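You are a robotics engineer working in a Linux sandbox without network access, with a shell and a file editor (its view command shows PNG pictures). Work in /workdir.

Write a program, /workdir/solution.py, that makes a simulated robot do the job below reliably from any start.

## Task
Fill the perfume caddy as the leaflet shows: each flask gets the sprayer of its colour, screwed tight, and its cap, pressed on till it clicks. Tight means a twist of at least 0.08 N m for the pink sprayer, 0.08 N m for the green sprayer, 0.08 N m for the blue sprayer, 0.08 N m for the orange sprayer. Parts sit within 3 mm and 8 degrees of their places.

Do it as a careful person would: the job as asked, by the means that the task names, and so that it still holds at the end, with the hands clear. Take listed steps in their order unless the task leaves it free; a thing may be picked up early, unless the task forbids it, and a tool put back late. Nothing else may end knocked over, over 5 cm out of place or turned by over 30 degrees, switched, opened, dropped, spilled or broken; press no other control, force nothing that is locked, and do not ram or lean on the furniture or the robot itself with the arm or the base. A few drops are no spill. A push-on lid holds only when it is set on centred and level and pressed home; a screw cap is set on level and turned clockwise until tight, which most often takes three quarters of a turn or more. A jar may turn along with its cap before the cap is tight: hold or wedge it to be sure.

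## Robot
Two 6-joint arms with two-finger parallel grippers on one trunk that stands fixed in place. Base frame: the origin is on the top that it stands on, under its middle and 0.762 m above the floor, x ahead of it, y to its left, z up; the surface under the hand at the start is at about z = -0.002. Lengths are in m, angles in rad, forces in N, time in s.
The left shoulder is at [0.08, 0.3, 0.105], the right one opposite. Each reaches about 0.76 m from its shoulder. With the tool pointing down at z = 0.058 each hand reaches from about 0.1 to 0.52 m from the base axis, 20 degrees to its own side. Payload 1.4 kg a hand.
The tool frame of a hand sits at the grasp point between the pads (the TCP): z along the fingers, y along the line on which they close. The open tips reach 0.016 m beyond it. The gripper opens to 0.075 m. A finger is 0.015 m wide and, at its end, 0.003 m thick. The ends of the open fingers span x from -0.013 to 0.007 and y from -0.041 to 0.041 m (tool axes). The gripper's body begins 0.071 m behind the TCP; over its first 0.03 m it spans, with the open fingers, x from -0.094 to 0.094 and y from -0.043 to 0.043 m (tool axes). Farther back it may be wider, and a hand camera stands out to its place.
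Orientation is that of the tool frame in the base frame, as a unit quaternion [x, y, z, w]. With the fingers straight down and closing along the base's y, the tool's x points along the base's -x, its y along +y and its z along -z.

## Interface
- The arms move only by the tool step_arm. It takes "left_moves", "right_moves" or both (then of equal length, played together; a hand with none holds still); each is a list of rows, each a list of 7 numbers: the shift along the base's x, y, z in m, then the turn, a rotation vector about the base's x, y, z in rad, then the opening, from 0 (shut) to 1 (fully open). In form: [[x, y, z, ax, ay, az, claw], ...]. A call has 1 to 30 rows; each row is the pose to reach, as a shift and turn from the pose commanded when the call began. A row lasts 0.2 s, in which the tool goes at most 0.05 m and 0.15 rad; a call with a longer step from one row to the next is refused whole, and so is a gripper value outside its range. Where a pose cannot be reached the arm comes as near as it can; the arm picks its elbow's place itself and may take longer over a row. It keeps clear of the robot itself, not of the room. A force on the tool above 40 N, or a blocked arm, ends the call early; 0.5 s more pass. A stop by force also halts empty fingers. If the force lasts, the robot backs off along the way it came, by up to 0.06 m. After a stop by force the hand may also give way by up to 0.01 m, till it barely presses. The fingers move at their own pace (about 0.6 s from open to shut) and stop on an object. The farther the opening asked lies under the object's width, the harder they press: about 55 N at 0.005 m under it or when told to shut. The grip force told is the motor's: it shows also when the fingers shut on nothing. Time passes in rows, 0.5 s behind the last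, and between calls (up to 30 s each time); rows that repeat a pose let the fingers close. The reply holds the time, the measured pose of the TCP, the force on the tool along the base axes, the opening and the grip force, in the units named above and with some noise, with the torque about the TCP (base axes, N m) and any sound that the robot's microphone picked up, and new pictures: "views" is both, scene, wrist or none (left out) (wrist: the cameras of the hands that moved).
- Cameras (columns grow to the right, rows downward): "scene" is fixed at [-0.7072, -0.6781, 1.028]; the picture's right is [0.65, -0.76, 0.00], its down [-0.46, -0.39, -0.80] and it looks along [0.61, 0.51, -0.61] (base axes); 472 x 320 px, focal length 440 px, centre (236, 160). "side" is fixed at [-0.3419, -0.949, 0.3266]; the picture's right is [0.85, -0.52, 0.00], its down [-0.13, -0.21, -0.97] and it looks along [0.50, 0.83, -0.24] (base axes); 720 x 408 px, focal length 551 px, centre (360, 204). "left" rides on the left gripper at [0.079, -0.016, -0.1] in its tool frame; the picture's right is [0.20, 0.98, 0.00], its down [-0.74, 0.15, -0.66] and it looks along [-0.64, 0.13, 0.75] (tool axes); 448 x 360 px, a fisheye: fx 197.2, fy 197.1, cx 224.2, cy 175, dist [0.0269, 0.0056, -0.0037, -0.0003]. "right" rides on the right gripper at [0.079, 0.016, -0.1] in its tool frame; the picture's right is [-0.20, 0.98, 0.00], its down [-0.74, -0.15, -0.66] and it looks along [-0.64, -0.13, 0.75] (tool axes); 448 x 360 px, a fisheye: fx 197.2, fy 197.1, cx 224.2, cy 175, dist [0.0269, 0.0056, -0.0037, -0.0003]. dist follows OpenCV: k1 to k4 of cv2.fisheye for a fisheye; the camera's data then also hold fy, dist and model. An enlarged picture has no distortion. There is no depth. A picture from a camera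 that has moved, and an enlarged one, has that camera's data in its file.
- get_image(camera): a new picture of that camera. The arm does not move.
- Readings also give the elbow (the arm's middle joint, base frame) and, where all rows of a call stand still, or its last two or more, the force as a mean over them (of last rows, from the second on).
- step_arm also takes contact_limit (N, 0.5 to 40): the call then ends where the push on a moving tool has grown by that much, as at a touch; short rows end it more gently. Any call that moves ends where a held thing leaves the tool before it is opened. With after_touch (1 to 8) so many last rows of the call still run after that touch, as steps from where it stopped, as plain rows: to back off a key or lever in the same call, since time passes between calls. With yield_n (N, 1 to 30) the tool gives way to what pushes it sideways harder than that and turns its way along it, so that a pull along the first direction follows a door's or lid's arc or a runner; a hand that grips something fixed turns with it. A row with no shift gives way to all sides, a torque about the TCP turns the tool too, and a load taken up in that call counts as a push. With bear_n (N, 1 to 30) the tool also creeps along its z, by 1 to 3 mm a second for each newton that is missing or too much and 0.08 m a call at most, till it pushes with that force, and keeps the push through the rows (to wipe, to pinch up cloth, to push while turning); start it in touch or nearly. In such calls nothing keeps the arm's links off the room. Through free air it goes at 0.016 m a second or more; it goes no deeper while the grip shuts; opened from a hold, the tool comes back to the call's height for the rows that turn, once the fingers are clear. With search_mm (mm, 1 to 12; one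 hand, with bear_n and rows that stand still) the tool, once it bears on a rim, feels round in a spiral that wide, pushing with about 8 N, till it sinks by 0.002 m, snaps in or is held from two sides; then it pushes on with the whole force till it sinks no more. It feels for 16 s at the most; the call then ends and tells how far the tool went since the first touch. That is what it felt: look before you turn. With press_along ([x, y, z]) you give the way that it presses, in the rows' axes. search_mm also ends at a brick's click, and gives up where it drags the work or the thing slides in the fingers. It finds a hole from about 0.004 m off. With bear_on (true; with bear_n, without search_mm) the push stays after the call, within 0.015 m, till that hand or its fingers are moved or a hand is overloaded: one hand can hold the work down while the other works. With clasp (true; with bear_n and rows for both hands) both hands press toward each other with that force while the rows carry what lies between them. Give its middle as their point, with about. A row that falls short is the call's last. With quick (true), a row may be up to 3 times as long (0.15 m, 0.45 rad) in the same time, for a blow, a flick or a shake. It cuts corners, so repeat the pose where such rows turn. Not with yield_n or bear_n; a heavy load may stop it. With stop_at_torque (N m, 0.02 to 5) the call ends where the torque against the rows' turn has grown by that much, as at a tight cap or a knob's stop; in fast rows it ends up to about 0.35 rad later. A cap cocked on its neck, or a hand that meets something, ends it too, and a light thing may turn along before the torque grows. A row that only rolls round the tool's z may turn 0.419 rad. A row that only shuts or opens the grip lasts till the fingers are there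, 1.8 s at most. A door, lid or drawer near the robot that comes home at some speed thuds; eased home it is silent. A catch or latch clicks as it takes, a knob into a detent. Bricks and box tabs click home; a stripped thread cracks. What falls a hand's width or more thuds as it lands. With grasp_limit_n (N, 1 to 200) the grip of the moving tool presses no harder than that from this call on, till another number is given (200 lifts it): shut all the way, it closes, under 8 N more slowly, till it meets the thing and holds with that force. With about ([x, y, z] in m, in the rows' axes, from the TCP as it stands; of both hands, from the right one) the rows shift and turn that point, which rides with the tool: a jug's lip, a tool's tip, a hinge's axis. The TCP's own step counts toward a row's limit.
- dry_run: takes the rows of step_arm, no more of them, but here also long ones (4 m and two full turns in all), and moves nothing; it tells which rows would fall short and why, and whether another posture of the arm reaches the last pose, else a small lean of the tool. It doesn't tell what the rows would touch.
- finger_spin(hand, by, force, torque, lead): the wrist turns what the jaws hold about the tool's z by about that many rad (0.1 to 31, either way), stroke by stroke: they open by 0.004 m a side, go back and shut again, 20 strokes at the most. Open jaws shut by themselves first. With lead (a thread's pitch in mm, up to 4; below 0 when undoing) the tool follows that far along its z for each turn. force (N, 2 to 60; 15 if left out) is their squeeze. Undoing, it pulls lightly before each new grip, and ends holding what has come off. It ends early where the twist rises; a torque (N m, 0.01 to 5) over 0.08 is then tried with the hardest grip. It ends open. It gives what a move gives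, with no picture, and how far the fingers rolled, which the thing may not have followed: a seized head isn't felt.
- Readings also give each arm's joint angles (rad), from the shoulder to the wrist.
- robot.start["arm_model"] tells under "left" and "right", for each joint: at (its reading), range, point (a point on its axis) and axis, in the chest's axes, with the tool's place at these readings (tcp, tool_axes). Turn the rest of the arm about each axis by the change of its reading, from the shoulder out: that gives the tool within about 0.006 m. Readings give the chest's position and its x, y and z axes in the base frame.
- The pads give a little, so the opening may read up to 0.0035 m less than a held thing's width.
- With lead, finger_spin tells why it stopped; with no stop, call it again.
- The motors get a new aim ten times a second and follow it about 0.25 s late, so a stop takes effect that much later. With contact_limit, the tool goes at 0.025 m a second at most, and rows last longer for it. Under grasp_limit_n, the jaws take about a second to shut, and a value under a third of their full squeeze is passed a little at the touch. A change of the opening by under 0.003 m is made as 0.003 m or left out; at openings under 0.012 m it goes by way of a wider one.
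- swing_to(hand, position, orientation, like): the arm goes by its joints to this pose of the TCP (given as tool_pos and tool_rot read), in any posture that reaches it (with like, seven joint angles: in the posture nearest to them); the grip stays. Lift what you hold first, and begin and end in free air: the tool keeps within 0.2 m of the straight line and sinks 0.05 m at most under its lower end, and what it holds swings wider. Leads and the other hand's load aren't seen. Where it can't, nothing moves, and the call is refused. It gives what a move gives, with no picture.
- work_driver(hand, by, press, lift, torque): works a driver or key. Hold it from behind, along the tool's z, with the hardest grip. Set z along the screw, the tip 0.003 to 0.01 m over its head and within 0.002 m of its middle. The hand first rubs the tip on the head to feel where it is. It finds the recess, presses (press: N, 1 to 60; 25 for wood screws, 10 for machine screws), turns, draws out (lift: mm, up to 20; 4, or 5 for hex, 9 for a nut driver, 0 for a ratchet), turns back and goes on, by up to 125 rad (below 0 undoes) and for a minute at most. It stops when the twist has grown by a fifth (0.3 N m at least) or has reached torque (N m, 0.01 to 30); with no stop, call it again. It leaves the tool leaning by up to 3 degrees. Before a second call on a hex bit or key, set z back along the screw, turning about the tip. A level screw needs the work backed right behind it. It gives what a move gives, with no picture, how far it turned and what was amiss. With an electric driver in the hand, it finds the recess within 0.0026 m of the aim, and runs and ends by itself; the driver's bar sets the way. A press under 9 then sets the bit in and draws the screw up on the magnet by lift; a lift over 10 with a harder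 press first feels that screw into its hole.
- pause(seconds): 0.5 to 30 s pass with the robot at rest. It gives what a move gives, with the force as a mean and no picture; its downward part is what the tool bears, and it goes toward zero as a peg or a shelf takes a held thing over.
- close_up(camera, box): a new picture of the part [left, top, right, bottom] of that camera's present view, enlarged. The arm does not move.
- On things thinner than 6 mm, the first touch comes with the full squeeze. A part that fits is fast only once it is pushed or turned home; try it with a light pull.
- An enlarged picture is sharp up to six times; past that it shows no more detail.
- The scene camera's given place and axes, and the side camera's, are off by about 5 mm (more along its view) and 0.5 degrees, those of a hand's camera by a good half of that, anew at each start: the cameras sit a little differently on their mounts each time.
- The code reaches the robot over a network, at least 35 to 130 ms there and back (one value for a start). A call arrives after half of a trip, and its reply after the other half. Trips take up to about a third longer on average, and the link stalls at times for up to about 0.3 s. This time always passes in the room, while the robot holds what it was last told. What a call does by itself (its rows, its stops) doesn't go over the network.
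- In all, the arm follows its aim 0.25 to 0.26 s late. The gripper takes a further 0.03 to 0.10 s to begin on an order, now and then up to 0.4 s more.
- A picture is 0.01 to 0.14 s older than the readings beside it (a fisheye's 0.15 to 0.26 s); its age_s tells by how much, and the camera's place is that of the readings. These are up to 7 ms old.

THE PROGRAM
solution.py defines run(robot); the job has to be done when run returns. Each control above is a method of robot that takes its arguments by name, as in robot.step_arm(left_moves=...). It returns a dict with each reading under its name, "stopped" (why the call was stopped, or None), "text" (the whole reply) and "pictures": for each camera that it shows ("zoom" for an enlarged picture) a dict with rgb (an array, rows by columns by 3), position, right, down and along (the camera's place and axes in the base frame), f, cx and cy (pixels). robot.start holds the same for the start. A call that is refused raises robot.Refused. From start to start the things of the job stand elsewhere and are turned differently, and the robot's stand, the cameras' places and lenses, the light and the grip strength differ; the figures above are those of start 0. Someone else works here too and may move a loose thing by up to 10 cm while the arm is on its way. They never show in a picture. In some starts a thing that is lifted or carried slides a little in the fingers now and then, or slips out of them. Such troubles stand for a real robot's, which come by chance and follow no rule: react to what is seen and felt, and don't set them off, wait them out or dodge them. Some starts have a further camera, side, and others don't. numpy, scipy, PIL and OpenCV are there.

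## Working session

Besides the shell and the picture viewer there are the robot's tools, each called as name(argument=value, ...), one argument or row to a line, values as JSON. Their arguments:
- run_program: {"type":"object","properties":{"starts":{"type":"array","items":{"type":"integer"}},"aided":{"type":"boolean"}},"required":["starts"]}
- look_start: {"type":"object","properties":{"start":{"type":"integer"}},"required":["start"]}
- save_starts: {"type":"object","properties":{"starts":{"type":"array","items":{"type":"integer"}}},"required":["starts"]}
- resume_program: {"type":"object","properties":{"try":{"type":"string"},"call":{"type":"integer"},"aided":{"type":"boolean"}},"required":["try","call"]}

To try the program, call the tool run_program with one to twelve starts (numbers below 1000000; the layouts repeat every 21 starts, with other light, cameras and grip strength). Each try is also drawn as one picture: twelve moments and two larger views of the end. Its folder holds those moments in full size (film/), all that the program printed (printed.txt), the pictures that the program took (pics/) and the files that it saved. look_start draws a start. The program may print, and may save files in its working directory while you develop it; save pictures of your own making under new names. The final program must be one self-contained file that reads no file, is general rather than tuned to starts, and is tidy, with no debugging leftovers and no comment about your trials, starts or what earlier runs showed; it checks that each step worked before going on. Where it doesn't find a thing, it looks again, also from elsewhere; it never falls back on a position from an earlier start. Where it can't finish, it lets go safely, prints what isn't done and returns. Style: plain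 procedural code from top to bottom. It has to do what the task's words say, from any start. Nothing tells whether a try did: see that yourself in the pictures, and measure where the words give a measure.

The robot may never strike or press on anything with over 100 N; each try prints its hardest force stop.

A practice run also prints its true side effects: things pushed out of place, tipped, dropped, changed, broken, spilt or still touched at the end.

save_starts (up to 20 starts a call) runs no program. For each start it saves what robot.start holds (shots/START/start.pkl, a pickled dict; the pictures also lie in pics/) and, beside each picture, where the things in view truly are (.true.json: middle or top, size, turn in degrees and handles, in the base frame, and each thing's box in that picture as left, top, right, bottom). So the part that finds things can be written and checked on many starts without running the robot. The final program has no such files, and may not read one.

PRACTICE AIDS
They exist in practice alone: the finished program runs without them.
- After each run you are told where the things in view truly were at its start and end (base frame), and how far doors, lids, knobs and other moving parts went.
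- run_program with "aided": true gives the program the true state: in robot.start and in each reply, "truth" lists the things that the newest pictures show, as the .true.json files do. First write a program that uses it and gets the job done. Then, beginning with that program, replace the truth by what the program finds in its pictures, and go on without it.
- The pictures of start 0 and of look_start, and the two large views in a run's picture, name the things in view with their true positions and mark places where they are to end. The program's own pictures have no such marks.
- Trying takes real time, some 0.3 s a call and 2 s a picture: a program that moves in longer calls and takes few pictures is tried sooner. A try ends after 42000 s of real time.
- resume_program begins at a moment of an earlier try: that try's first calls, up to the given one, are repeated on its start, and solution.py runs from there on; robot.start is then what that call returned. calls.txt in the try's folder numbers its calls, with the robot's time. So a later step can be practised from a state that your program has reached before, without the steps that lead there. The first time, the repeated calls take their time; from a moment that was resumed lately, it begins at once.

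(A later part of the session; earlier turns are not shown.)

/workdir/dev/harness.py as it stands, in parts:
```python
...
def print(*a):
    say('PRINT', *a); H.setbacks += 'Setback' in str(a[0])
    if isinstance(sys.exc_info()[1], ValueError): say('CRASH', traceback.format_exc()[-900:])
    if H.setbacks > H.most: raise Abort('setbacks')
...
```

```bash
cd /workdir && cat dev/harness.py; cat dev/drop.py; cat tools/l.sh; grep -h "survey" runs/03[0-3]*/log.txt | cut -c1-160
```

```text
# ================================================================ DEV HARNESS
import pickle, os, time, traceback, functools, sys
np.set_printoptions(suppress=True, precision=1, linewidth=200)
class Abort(BaseException): pass
H = Record(part=None, setbacks=0, most=8, calls=0, truth={}, time=0, depth=0, world=None, n=0, out=open('log.txt', 'w'), last=None, start=int(os.getcwd().split('start')[-1].split('_')[0]) if 'start' in os.getcwd() else -1)
def say(*a):
    H.out.write('%4d %6.1f %s%s\n' % (H.calls, H.time, ' ' * H.depth, ' '.join(str(x) for x in a))); H.out.flush()
class Spy:
    def __init__(s, r): s.r = r; s.start = r.start; s.Refused = r.Refused; s.note(r.start)
    def note(s, rep):
        H.time = rep.get('time', H.time)
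        for t in rep.get('truth', []):
            if 'tilt' not in t or 'centre' not in t or 'yaw' not in t or 'nail' in t['name']: continue
            w = t['name'].split(); n = (w[0] + ' ' + w[-1]) if w[0] in COLOURS else 'funnel' if 'funnel' in w else t['name']; old = H.truth.get(n); H.truth[n] = dict(t, call=H.calls)
            if old and H.world and n != H.part and (norm(np.subtract(old['centre'], t['centre'])) > .0025 or abs(old['tilt'] - t['tilt']) > 8): say('MOVED', n, 'since', old['call'], rig(np.array(old['centre']) - H.world.bias), 'tilt', old['tilt'], '->', true(n))
            elif old and not H.world and norm(np.subtract(old['centre'], t['centre'])) > .004: say('MOVED in survey', n, old['centre'], t['centre'])
    def __getattr__(s, n):
        def f(**k):
            if H.calls > 3200 or H.time > 4800: raise Abort('too long')
            H.calls += 1; rep = getattr(s.r, n)(**k); s.note(rep); H.last = rep if 'left_width' in rep or 'right_width' in rep else H.last or {}
            extra = [l for l in rep['text'].split('\n') if l.strip() and not l.startswith(('time', 'left_', 'right_', 'chest', 'truth')) and 'joints allow' not in l]
            if n not in ('get_image', 'close_up') and (rep['stopped'] or extra or n != 'step_arm'): say('!!', n, rep['stopped'], ' / '.join(extra)[:500])
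            return rep
        return f
def rig(p): return to_local(H.world.origin, p) * 1000
def where(pose): return '%s tilt %.1f head %.0f' % (rig(pose[:3, 3]), np.arccos(np.clip(pose[2, 2], -1, 1)) / DEG, heading(pose[:3, 2 if pose[2, 2] < .99 else 0] @ H.world.board.pose[:3, :3]) / DEG)
def true(name):
    t = H.truth.get(name)
    if not t: return ''
    return 'TRUE@%d %s tilt %s yaw %s' % (t['call'], rig(np.array(t['centre']) - H.world.bias), t['tilt'], t['yaw'])
def mid(p):
    c = to_world(p.pose, (p.corners.min(0) + p.corners.max(0)) / 2); return 'mid %s' % rig(c)
def overlay(v, bodies, others=()):
    im = np.ascontiguousarray((255 * (v.rgb[..., ::-1] / 255.) ** .75).astype(np.uint8))
    for b in bodies:
        for u in project(v, outline(v, b, others).points): cv2.circle(im, tuple((u * 8).round().astype(int).tolist()), 7, (0, 255, 255), -1, cv2.LINE_AA, 3)
    return im
def snap(tag, views, bodies=(), others=()):
    ims = [overlay(v, bodies, others) for v in views]; h = 400
    cv2.imwrite('v%04d_%s.jpg' % (H.calls, tag.replace(' ', '_')), np.hstack([cv2.resize(i, (int(i.shape[1] * h / i.shape[0]), h), interpolation=cv2.INTER_AREA) for i in ims]))
class Packer(pickle.Pickler):
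    def persistent_id(s, o): return 'robot' if isinstance(o, Spy) else None
def dump(name, obj):
    with open(name, 'wb') as f: Packer(f).dump(obj)
def undump(name, robot=None):
    u = pickle.Unpickler(open(name, 'rb')); u.persistent_load = lambda _: robot; return u.load()
def checkpoint(world, tag):
    keep = [getattr(p, 'views', None) for p in world.parts]
    for p in world.parts: p.views = []
    dump('c%04d.pkl' % H.calls, world); say('CHECKPOINT', tag)
    for p, v in zip(world.parts, keep): p.views = v
def restore(robot, name, call):
    H.world = undump('/workdir/runs/%s/c%04d.pkl' % (name, call), robot); H.calls = call; return H.world
def watch(name, after=None, before=None):
    if name not in globals(): return
    f = globals()[name]
    @functools.wraps(f)
    def g(*a, **k):
        if before: before(*a, **k)
        H.depth += 1
        try: r = f(*a, **k)
        except Setback as e:
            if not getattr(e, 'told', 0): say('SETBACK in', name, ':', e); e.told = 1
            raise
        finally: H.depth -= 1
        if after: after(r, *a, **k)
        return r
    globals()[name] = g
def d6(e): return '%s%s' % (e[:3] * 1000, e[3:] / DEG)
def _survey(_, w, nearer):
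    H.world = w; t = H.truth.get('perfume caddy')
    w.bias = np.array(t['centre']) + [0, 0, .0105] - w.caddy.pose[:3, 3] if t else np.zeros(3)
    say('survey: support', H.support, 'bias', w.bias * 1000, 'rig', w.origin[:3, 3] * 1000)
    for p in w.parts: say(' ', p.name, p.pose is not None and where(p.pose) + ' ' + mid(p), true(p.name))
watch('survey', _survey)
def _align(c, stops, *a, **k): H.support = '%.2f/%d' % (c.support, c.samples)
watch('align_to_rig', _align)
def _prelook(w, arm, *a): H.cam = forward(nudged(arm.given_base, arm.belief[BASE]), arm.driven + joint_error(arm.driven, arm.belief))
watch('look', lambda v, w, arm, *a: say('look', arm.name, 'trim', d6(difference(tool(arm), H.cam)), H.support), _prelook)
def _inspect(r, w, p):
    H.part = None
    say('inspect', p.name, r, '%.2f' % p.likeness, where(p.pose), mid(p), true(p.name)); snap('insp ' + p.name, p.views, [p], others_than(w, p))
watch('inspect', _inspect)
watch('choose_pick', lambda k, w, p: k.worth > HOPELESS and say('pick', k.arm.name, 'worth %.0f w%.0f h%.0f d%.0f lean %.0f skew %.0f slant %.0f pitch %.0f swivel %.0f' % (k.worth, k.hold.width * 1e3, *k.values[:2] * 1e3, *k.values[3:6] / DEG, pitch_in_hand(k.tool, p.pose) / DEG, k.values[7] / DEG)))
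def grip_text(arm): return 'w %.1f grip %s pitch %.1f side %.1f' % (arm.width * 1e3, arm.grip[:3, 3] * 1e3, pitch_in_hand(np.eye(4), arm.grip) / DEG, arm.grip[1, 2] / DEG)
def _take(arm, w, k): say('took', k.part.name, grip_text(arm))
watch('take', _take, lambda w, k: setattr(H, 'part', k.part.name))
def _refine(r, b, views, spread, *a, **k):
    if sys._getframe(2).f_code.co_name == 'confirm':
        say('refine', sys._getframe(3).f_code.co_name, b.name, '%.2f' % r, d6(difference(b.pose, H.before)))
        if sys._getframe(3).f_code.co_name == 'take' or r < .3: snap('hover ' + b.name, views, [b], scenery(H.world, b))
watch('refine', _refine, lambda b, *a, **k: setattr(H, 'before', b.pose))
watch('find_mouth', lambda r, *a: say('mouth', np.array(r) * 100))
watch('twist', lambda r, arm: r > .07 and say('twist %.2f %.2f' % (r, arm.torque[2]), 'facing %.0f' % (heading(-tool(arm)[:3, 0]) / DEG)))
watch('pressing', None, lambda arm, q, f, p: f[2] < 1 and say('press', f, 'F', arm.force, d6(difference(tool(arm), forward(arm.base, q)))))
watch('lower', lambda r, arm, goal, h: say('lower', r, d6(difference(tool(arm), goal))))
watch('choose_stopover', lambda r, *a: say('stopover %.0f' % r.worth, where(r.released)))
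watch('work_loose', lambda r, w, arm, g: say('loose', grip_text(arm)))
watch('check_rig', lambda r, w, *a: H.doubt and say('NOTE check_rig', d6(difference(w.board.pose, w.origin)), d6(difference(w.caddy.pose, w.origin)), true('perfume caddy')), lambda w, *a: setattr(H, 'doubt', w.in_doubt))
watch('clear_the_way', lambda r, w, p, k: r and say('NOTE cleared the way for', p.name))
for _n in ('make_room', 'look_over', 'screw', 'press', 'bring', 'recover', 'locate', 'set_in', 'put_down'): watch(_n)
watch('work_on', lambda r, w, p: say('DONE' if finished(p) else 'FAILED', p.name), lambda w, p: checkpoint(w, p.name))
def _grip(r, w, arm, *a):
    p = arm.held; say('check_grip', grip_text(arm), 'like %.2f' % likeness(p, p.views, scenery(w, p)), 'views', len(p.views), mid(p), true(p.name)); snap('grip ' + p.name, p.views, [p, w.caddy], scenery(w, p, w.caddy))
watch('check_grip', _grip)
watch('home_in', lambda r, arm, goal, *a: say('home_in', d6(difference(tool(arm), goal))))
watch('straight', lambda r, arm, goal, *a, **k: H.world and say('straight', arm.name[0], rig(goal[:3, 3]), 'miss', d6(difference(tool(arm), goal)), 'F', arm.force, 'w %.1f' % (arm.width * 1e3)))
def _t(*a): H.t0 = time.process_time()
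watch('plan_path', lambda r, w, arm, g: (r is None or len(r) > 1) and say('path', arm.name, r and len(r), '%.1fs' % (time.process_time() - H.t0)), _t)

_print = print
def print(*a):
    say('PRINT', *a); H.setbacks += 'Setback' in str(a[0])
    if isinstance(sys.exc_info()[1], ValueError): say('CRASH', traceback.format_exc()[-900:])
    if H.setbacks > H.most: raise Abort('setbacks')
def verdict():
    w = H.world; c = H.truth.get('perfume caddy'); n = open('log.txt').read()
    _print('setbacks', n.count('PRINT Setback'), 'unfinished', [p.name for p in w.parts if not finished(p)], 'MB', __import__('resource').getrusage(0).ru_maxrss // 1024, 'cpu %.0f' % time.process_time())
_run = run
def run(robot):
    try: _run(Spy(robot))
    except Abort as e: say('ABORT', e); _print('ABORT', e)
    except Exception as e: say('CRASH', repr(e), [(f.name, f.lineno) for f in traceback.extract_tb(e.__traceback__) if f.name != 'g']); _print('CRASH', repr(e))
    checkpoint(H.world, 'end'); verdict()


# ---- stress test: drop parts once, in starts >= 500
if H.start >= 500:
    H.most = 30; _R = np.random.default_rng(H.start); _left = {'funnel', 'dropper', *[c + ' ' + k for k, n in (('flask', 1), ('sprayer', 1), ('cap', 3)) for c in _R.choice(COLOURS, n, replace=False)]}
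    _take0 = take
    def take(world, pick):
        arm = _take0(world, pick)
        if pick.part.name in _left:
            _left.remove(pick.part.name); say('NOTE dropping', pick.part.name)
            set_opening(arm, arm.hold_width + .008); set_opening(arm, 0); send(arm, [arm.command] * 5); arm.robot.get_image(camera='scene')
            raise Setback('dropped on purpose ' + true(pick.part.name))
        return arm
#!/bin/bash
d=/workdir/runs/${1:-$(ls /workdir/runs | tail -1)}; echo $d; sed -E 's/^ *([0-9]+) +[0-9.]+ /\1 /; s/ +/ /g; s/\[ /[/g; s/ \]/]/g; s/\. / /g; s/\.\]/]/g' $d/log.txt | cut -c1-${W:-220}
 134  106.4 survey: bias [ 8.8 -0.5 -1. ] rig [ 261.2 -180.5   34.5]
 134  109.8 survey: bias [ 9.1  2.5 -1.4] rig [ 306.9 -145.5   28.9]
 134  113.0 survey: bias [-4.6 -1.9 -0.8] rig [ 311.6 -155.1   32.3]
 134  108.0 survey: bias [-1.  -0.6 -0.3] rig [ 272.  -176.4   31.8]
 134  107.0 survey: bias [-6.1  0.3  3.2] rig [ 321.1 -153.3   21.3]
 134  112.8 survey: bias [-7.9 -5.4  1.7] rig [ 273.9 -135.6   31.8]
 134  111.1 survey: bias [ 3.9  1.9 -0.4] rig [ 295.1 -156.9   31.9]
 134  121.3 survey: bias [ 1.3 -0.9  0.6] rig [ 289.7 -185.1   24.9]
 134  109.3 survey: bias [ 9.1 -2.4 -1.3] rig [ 262.9 -168.6   28.8]
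 134  112.6 survey: bias [-4.6 -1.7  1.1] rig [ 311.6 -155.3   30.4]
 134  107.5 survey: bias [-6.1 -2.  -2.9] rig [ 314.1 -149.    29.4]
 134  112.4 survey: bias [-8.4 -5.6  2.1] rig [ 274.4 -135.4   31.4]
 134  109.0 survey: support 0.71/16696 bias [-6.9  0.3  0.4] rig [ 275.9 -204.3   24.1]
 134  115.9 survey: support 0.70/16626 bias [-5.3 -0.9  1. ] rig [ 279.3 -171.1   25.5]
 134  112.8 survey: support 0.72/16530 bias [-1.1 -1.6 -0.4] rig [ 265.1 -159.4   28.9]
 134  113.8 survey: support 0.70/16470 bias [5.1 1.7 1.8] rig [ 283.9 -149.7   24.7]
 134  117.5 survey: support 0.70/16639 bias [-7.1  0.8  2.3] rig [ 307.1 -160.8   26.2]
 134  116.8 survey: support 0.70/16434 bias [-10.1  -2.7   1.8] rig [ 302.1 -154.3   23.7]
```

```bash
cd /workdir && cat tools/ed.py; awk 'length > 120 {print FILENAME": "FNR": "length}' src/*.py | wc -l; awk 'length > 120 {print FILENAME":"FNR": "$0}' src/*.py | sed 's/src\///'; cat src/*.py > /tmp/s.py; python3 -m pyflakes /tmp/s.py; python3 - <<'E'
import ast,re,collections
s=open('/tmp/s.py').read(); t=ast.parse(s)
names=[n.name for n in t.body if isinstance(n,(ast.FunctionDef,ast.ClassDef))]
for n in t.body:
    if isinstance(n,ast.Assign):
        names+= [x.id for tg in n.targets for x in ast.walk(tg) if isinstance(x,ast.Name)]
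use=collections.Counter(x.id for x in ast.walk(t) if isinstance(x,ast.Name) and isinstance(x.ctx,ast.Load))
print([n for n in names if not use[n]])
attrs_load=collections.Counter(x.attr for x in ast.walk(t) if isinstance(x,ast.Attribute) and isinstance(x.ctx,ast.Load))
attrs_set={x.attr for x in ast.walk(t) if isinstance(x,ast.Attribute) and isinstance(x.ctx,ast.Store)}|{k.arg for x in ast.walk(t) if isinstance(x,ast.Call) and getattr(x.func,'id','') in('Record','make_body') for k in x.keywords if k.arg}
print([a for a in attrs_set if not attrs_load[a]])
E
```

```text
import sys
def sub(f,a,b,n=1):
    p='/workdir/'+(f if '/' in f else [x for x in __import__('glob').glob('src/*.py',root_dir='/workdir') if x.startswith('src/'+f)][0]); s=open(p).read()
    if s.count(a)!=n: print('!! COUNT',s.count(a),f,a[:70]); return
    open(p,'w').write(s.replace(a,b))
def func(f,name,new):
    import re
    p='/workdir/'+[x for x in __import__('glob').glob('src/*.py',root_dir='/workdir') if x.startswith('src/'+f)][0]; s=open(p).read()
    m=re.search(r'^def %s\(.*?(?=^\S|\Z)'%name,s[:],re.S|re.M)
    m=re.compile(r'^def %s\(.*?\n(?=\n\n\S|\Z)'%name,re.S|re.M).search(s)
    if not m: print('!! NO FUNC',name); return
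    new=new.strip('\n')
    open(p,'w').write(s[:m.start()]+new+'\n'+s[m.end():] if new else s[:m.start()-2]+s[m.end():])
42
01_base.py:52:     return np.asarray(points, float) @ np.swapaxes(pose[..., :3, :3], -1, -2) + (pose[..., None, :3, 3] if pose.ndim > 2 else pose[:3, 3])
04_shapes.py:147:         lathe((70, TABLE_TOP), (115, 100), (105, 360), at=(-618, 245), sides=12), box((80, 135), (190, 310), (TABLE_TOP, 2)))]
06_calibration.py:78:     return Record(stop=np.searchsorted(first, pairs, "right") - 1, rays=rows[pairs, :3], noise=np.hypot(*rows[pairs, 3]),
06_calibration.py:156:     rig = max([placed(model, pose) for pose in find_bar(views)], key=lambda each: refine(each, views, spread, FAR_REACHES))
07_finding.py:45:                      gold=(abs(hue - 37) < 17) & (warm | busy & (depth > 0.5)), white=grey & (value > 0.7 * light.board.max()),
07_finding.py:46:                      black=grey & (value < 0.8 * light.board.max()), steel=(grey | busy & (depth < 0.5)) & ~((abs(hue - 150) < 45) & (depth > 0.15)),
07_finding.py:53:     return (paint_map(view) & sum(1 << PAINTS.index(paint) for paint in set(paints)) > 0) * view.clear.astype(np.float32)
07_finding.py:131:     tilts = dict(sprayer=np.arange(8, 125, 8), dropper=[80, 100], funnel=[15, 115], cap=[18, 90, 180]).get(part.kind, [90])
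07_finding.py:155:                 and in_picture(view, point + box(*[(-9, 9)] * 3) * MM).mean() > 0.7 and not hidden(point[None], eye, others):
08_room.py:24:     return np.vstack([PALM_BALLS, camera, *[(FINGER_BALLS + (0, width / 2, 0, 0)) * (1, side, 1, 1) for side in (-1, 1)]])
08_room.py:43:     middles = np.concatenate([np.linspace(wrist + 0.063 * link[..., 0], wrist, 3), [(wrist + end) / 2 + 0.035 * link[..., 0]],
08_room.py:112:         around = room_around(world, middles.reshape(-1, 3), np.tile(radii, len(middles)), bodies).reshape(-1, len(radii))
08_room.py:165:             aim = np.clip(aim + RANDOM.normal(0, 0.15 + tried / 400, 6) - 0.2 * np.eye(6)[1], low, high) if tried else goal
09_grips.py:90:     worth = stroke_worth(world, arm, part, tools.reshape(-1, 4, 4), (ENTRY[part.kind] + 12) * MM * Z, width + 2 * FINGER_GAP)
09_grips.py:112:     onward, others, load = seating_by_pitch(world, arm, part, hold), others_than(world, part), part_balls(part, np.eye(4))
09_grips.py:113:     wider = Record(pose=np.eye(4), solids=[piece for piece in part.solids if np.ptp(piece.corners[:, 1]) > hold.width + 2 * MM])
09_grips.py:126:         total = np.maximum(np.interp(pitch, PITCHES, onward, HOPELESS, HOPELESS), DETOUR - tipping(part, pitch)[1].min(1))
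09_grips.py:127:         total -= (hold.cost + 2 * ((height - hold.best) / np.ptp(hold.heights)) ** 2 + 0.5 * (6 - depth / MM) + 14 * np.abs(skew)
09_grips.py:128:                   + 4 * slant ** 2 + 30 * (0.075 - length) + 4 * swivel ** 2 + 12 * slope ** 2 - HOPELESS * (slope > 0.65))
09_grips.py:130:             total -= 10 * (failed.arm is arm) * ramp(norm(difference(tools, failed.tool) * np.repeat([10, 1], 3)), 0.6, 0.2)
09_grips.py:135:             room = room_for(world, load, shifted(poses[good], ways[good] * np.linspace(0, 1, 9)[:, None, None]), others) / MM
09_grips.py:147:     return Record(part=part, arm=arm, hold=hold, height=values[0], tool=pose, held=held, way=way, worth=total, values=values)
09_grips.py:170:             and (rooms(other, hand).min() < 3 * MM or rooms(other, load).min() < min(3 * MM, rooms(other, load)[0] - MM))]
09_grips.py:175:     stands = world.board.pose @ frame(np.multiply(STANDS[2:4], MM)[:, None, None], turn(Z, np.arange(4) * np.pi / 2)[:, None])
09_grips.py:179:                for pose, worth in zip(tools, sum(stroke_worth(world, arm, None, shifted(tools, start), way, 0.048) for start, way in (
09_grips.py:190:     shadow, others = part_balls(part, frame(rotation=turn(Y, tilt))) * (1, 1, 0, 0) + (0, 0, 20 * MM, 0), others_than(world, part)
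09_grips.py:206:         for user, uses, width in ((taker, tools, hold.width), (arm, released(x, y, yaw, roll) @ invert(arm.grip), arm.width)):
09_grips.py:217:         options.append(search(worth, (-0.46, 0.28), (-0.06, 0.07), (-3.5, 3.5), (-0.45, 0.45), (-1.57, 4.71), (-0.9, 0.9),
10_looking.py:129:         lowest = (poses @ frame([(0, 0, 0.016), (-0.095, 0, -0.048)])[:, None])[..., 2, 3].min(0) - world.board.pose[2, 3]
10_looking.py:148:     on_board = [part for part in world.parts if part.pose is not None and all(part is not arm.held for arm in world.arms)
10_looking.py:170:     fits = [placed(world.caddy, shifted(pose, (world.origin - pose)[2, 3] * Z)) for pose in (world.caddy.pose, *find_bar(views[::3]))]
10_looking.py:176:     together = support(placed(world.board, both.pose), SLIDING / 100) > support(placed(world.board, world.board.pose), SLIDING / 100)
10_looking.py:258:         around = part.pose[:3, 3] * (1, 1, 0) + box((-0.06, 0, 0.06), (-0.06, 0, 0.06), (world.board.pose[2, 3] - 0.015,))
11_handling.py:35:         return inverse(arm.base, shifted(start, outward * min(stroke / 2, 6) * MM) @ frame(rotation=turn(Z, angles)) @ hand)
11_handling.py:39:     free = (clearance(world, arm, q, hand_balls(arm, 0.032), others_than(world, part)) > 0) & (joint_room(arm, q) > 0.05)
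11_handling.py:50:         if follow(arm, [pressing(arm, each, 4 * Z + 3 * outward, start[:3, 3]) for each in q], 0.7) or not holds_on(arm):
11_handling.py:99:     """Measures how the held part sits in the hand. The other hand's camera helps if told to, or if the part has slid."""
11_handling.py:115:             go(world, arm.other, viewpoint(world, arm.other, watched, scenery(world, part, bearer(world, part)), [sight], 0.35))
11_handling.py:118:             slides = frame(grid([-6, 0, 6], [0], [-6, 0, 6, 12]).reshape(-1, 1, 3) * MM, turn(Y, np.arange(-30, 31, 10) * DEG))
11_handling.py:204:     if straight(arm, hold.tool, 0.2) or send(arm, [arm.command] * 3, 0, grasp_limit_n=HARDEST_SQUEEZE) or not holds_on(arm):
11_handling.py:221:     behind_stands = to_local(world.board.pose, spine(part))[:, 1].max() > 0.09 and distance(world.chest, spine(part)).min() < 0.07
11_handling.py:222:     if behind_stands and not world.room_made and (pick.worth < TIGHT or len(part.failed_picks) > 1 and not in_a_hole(part)):
['run']
['force', 'view']
python3.13: No module named pyflakes
```

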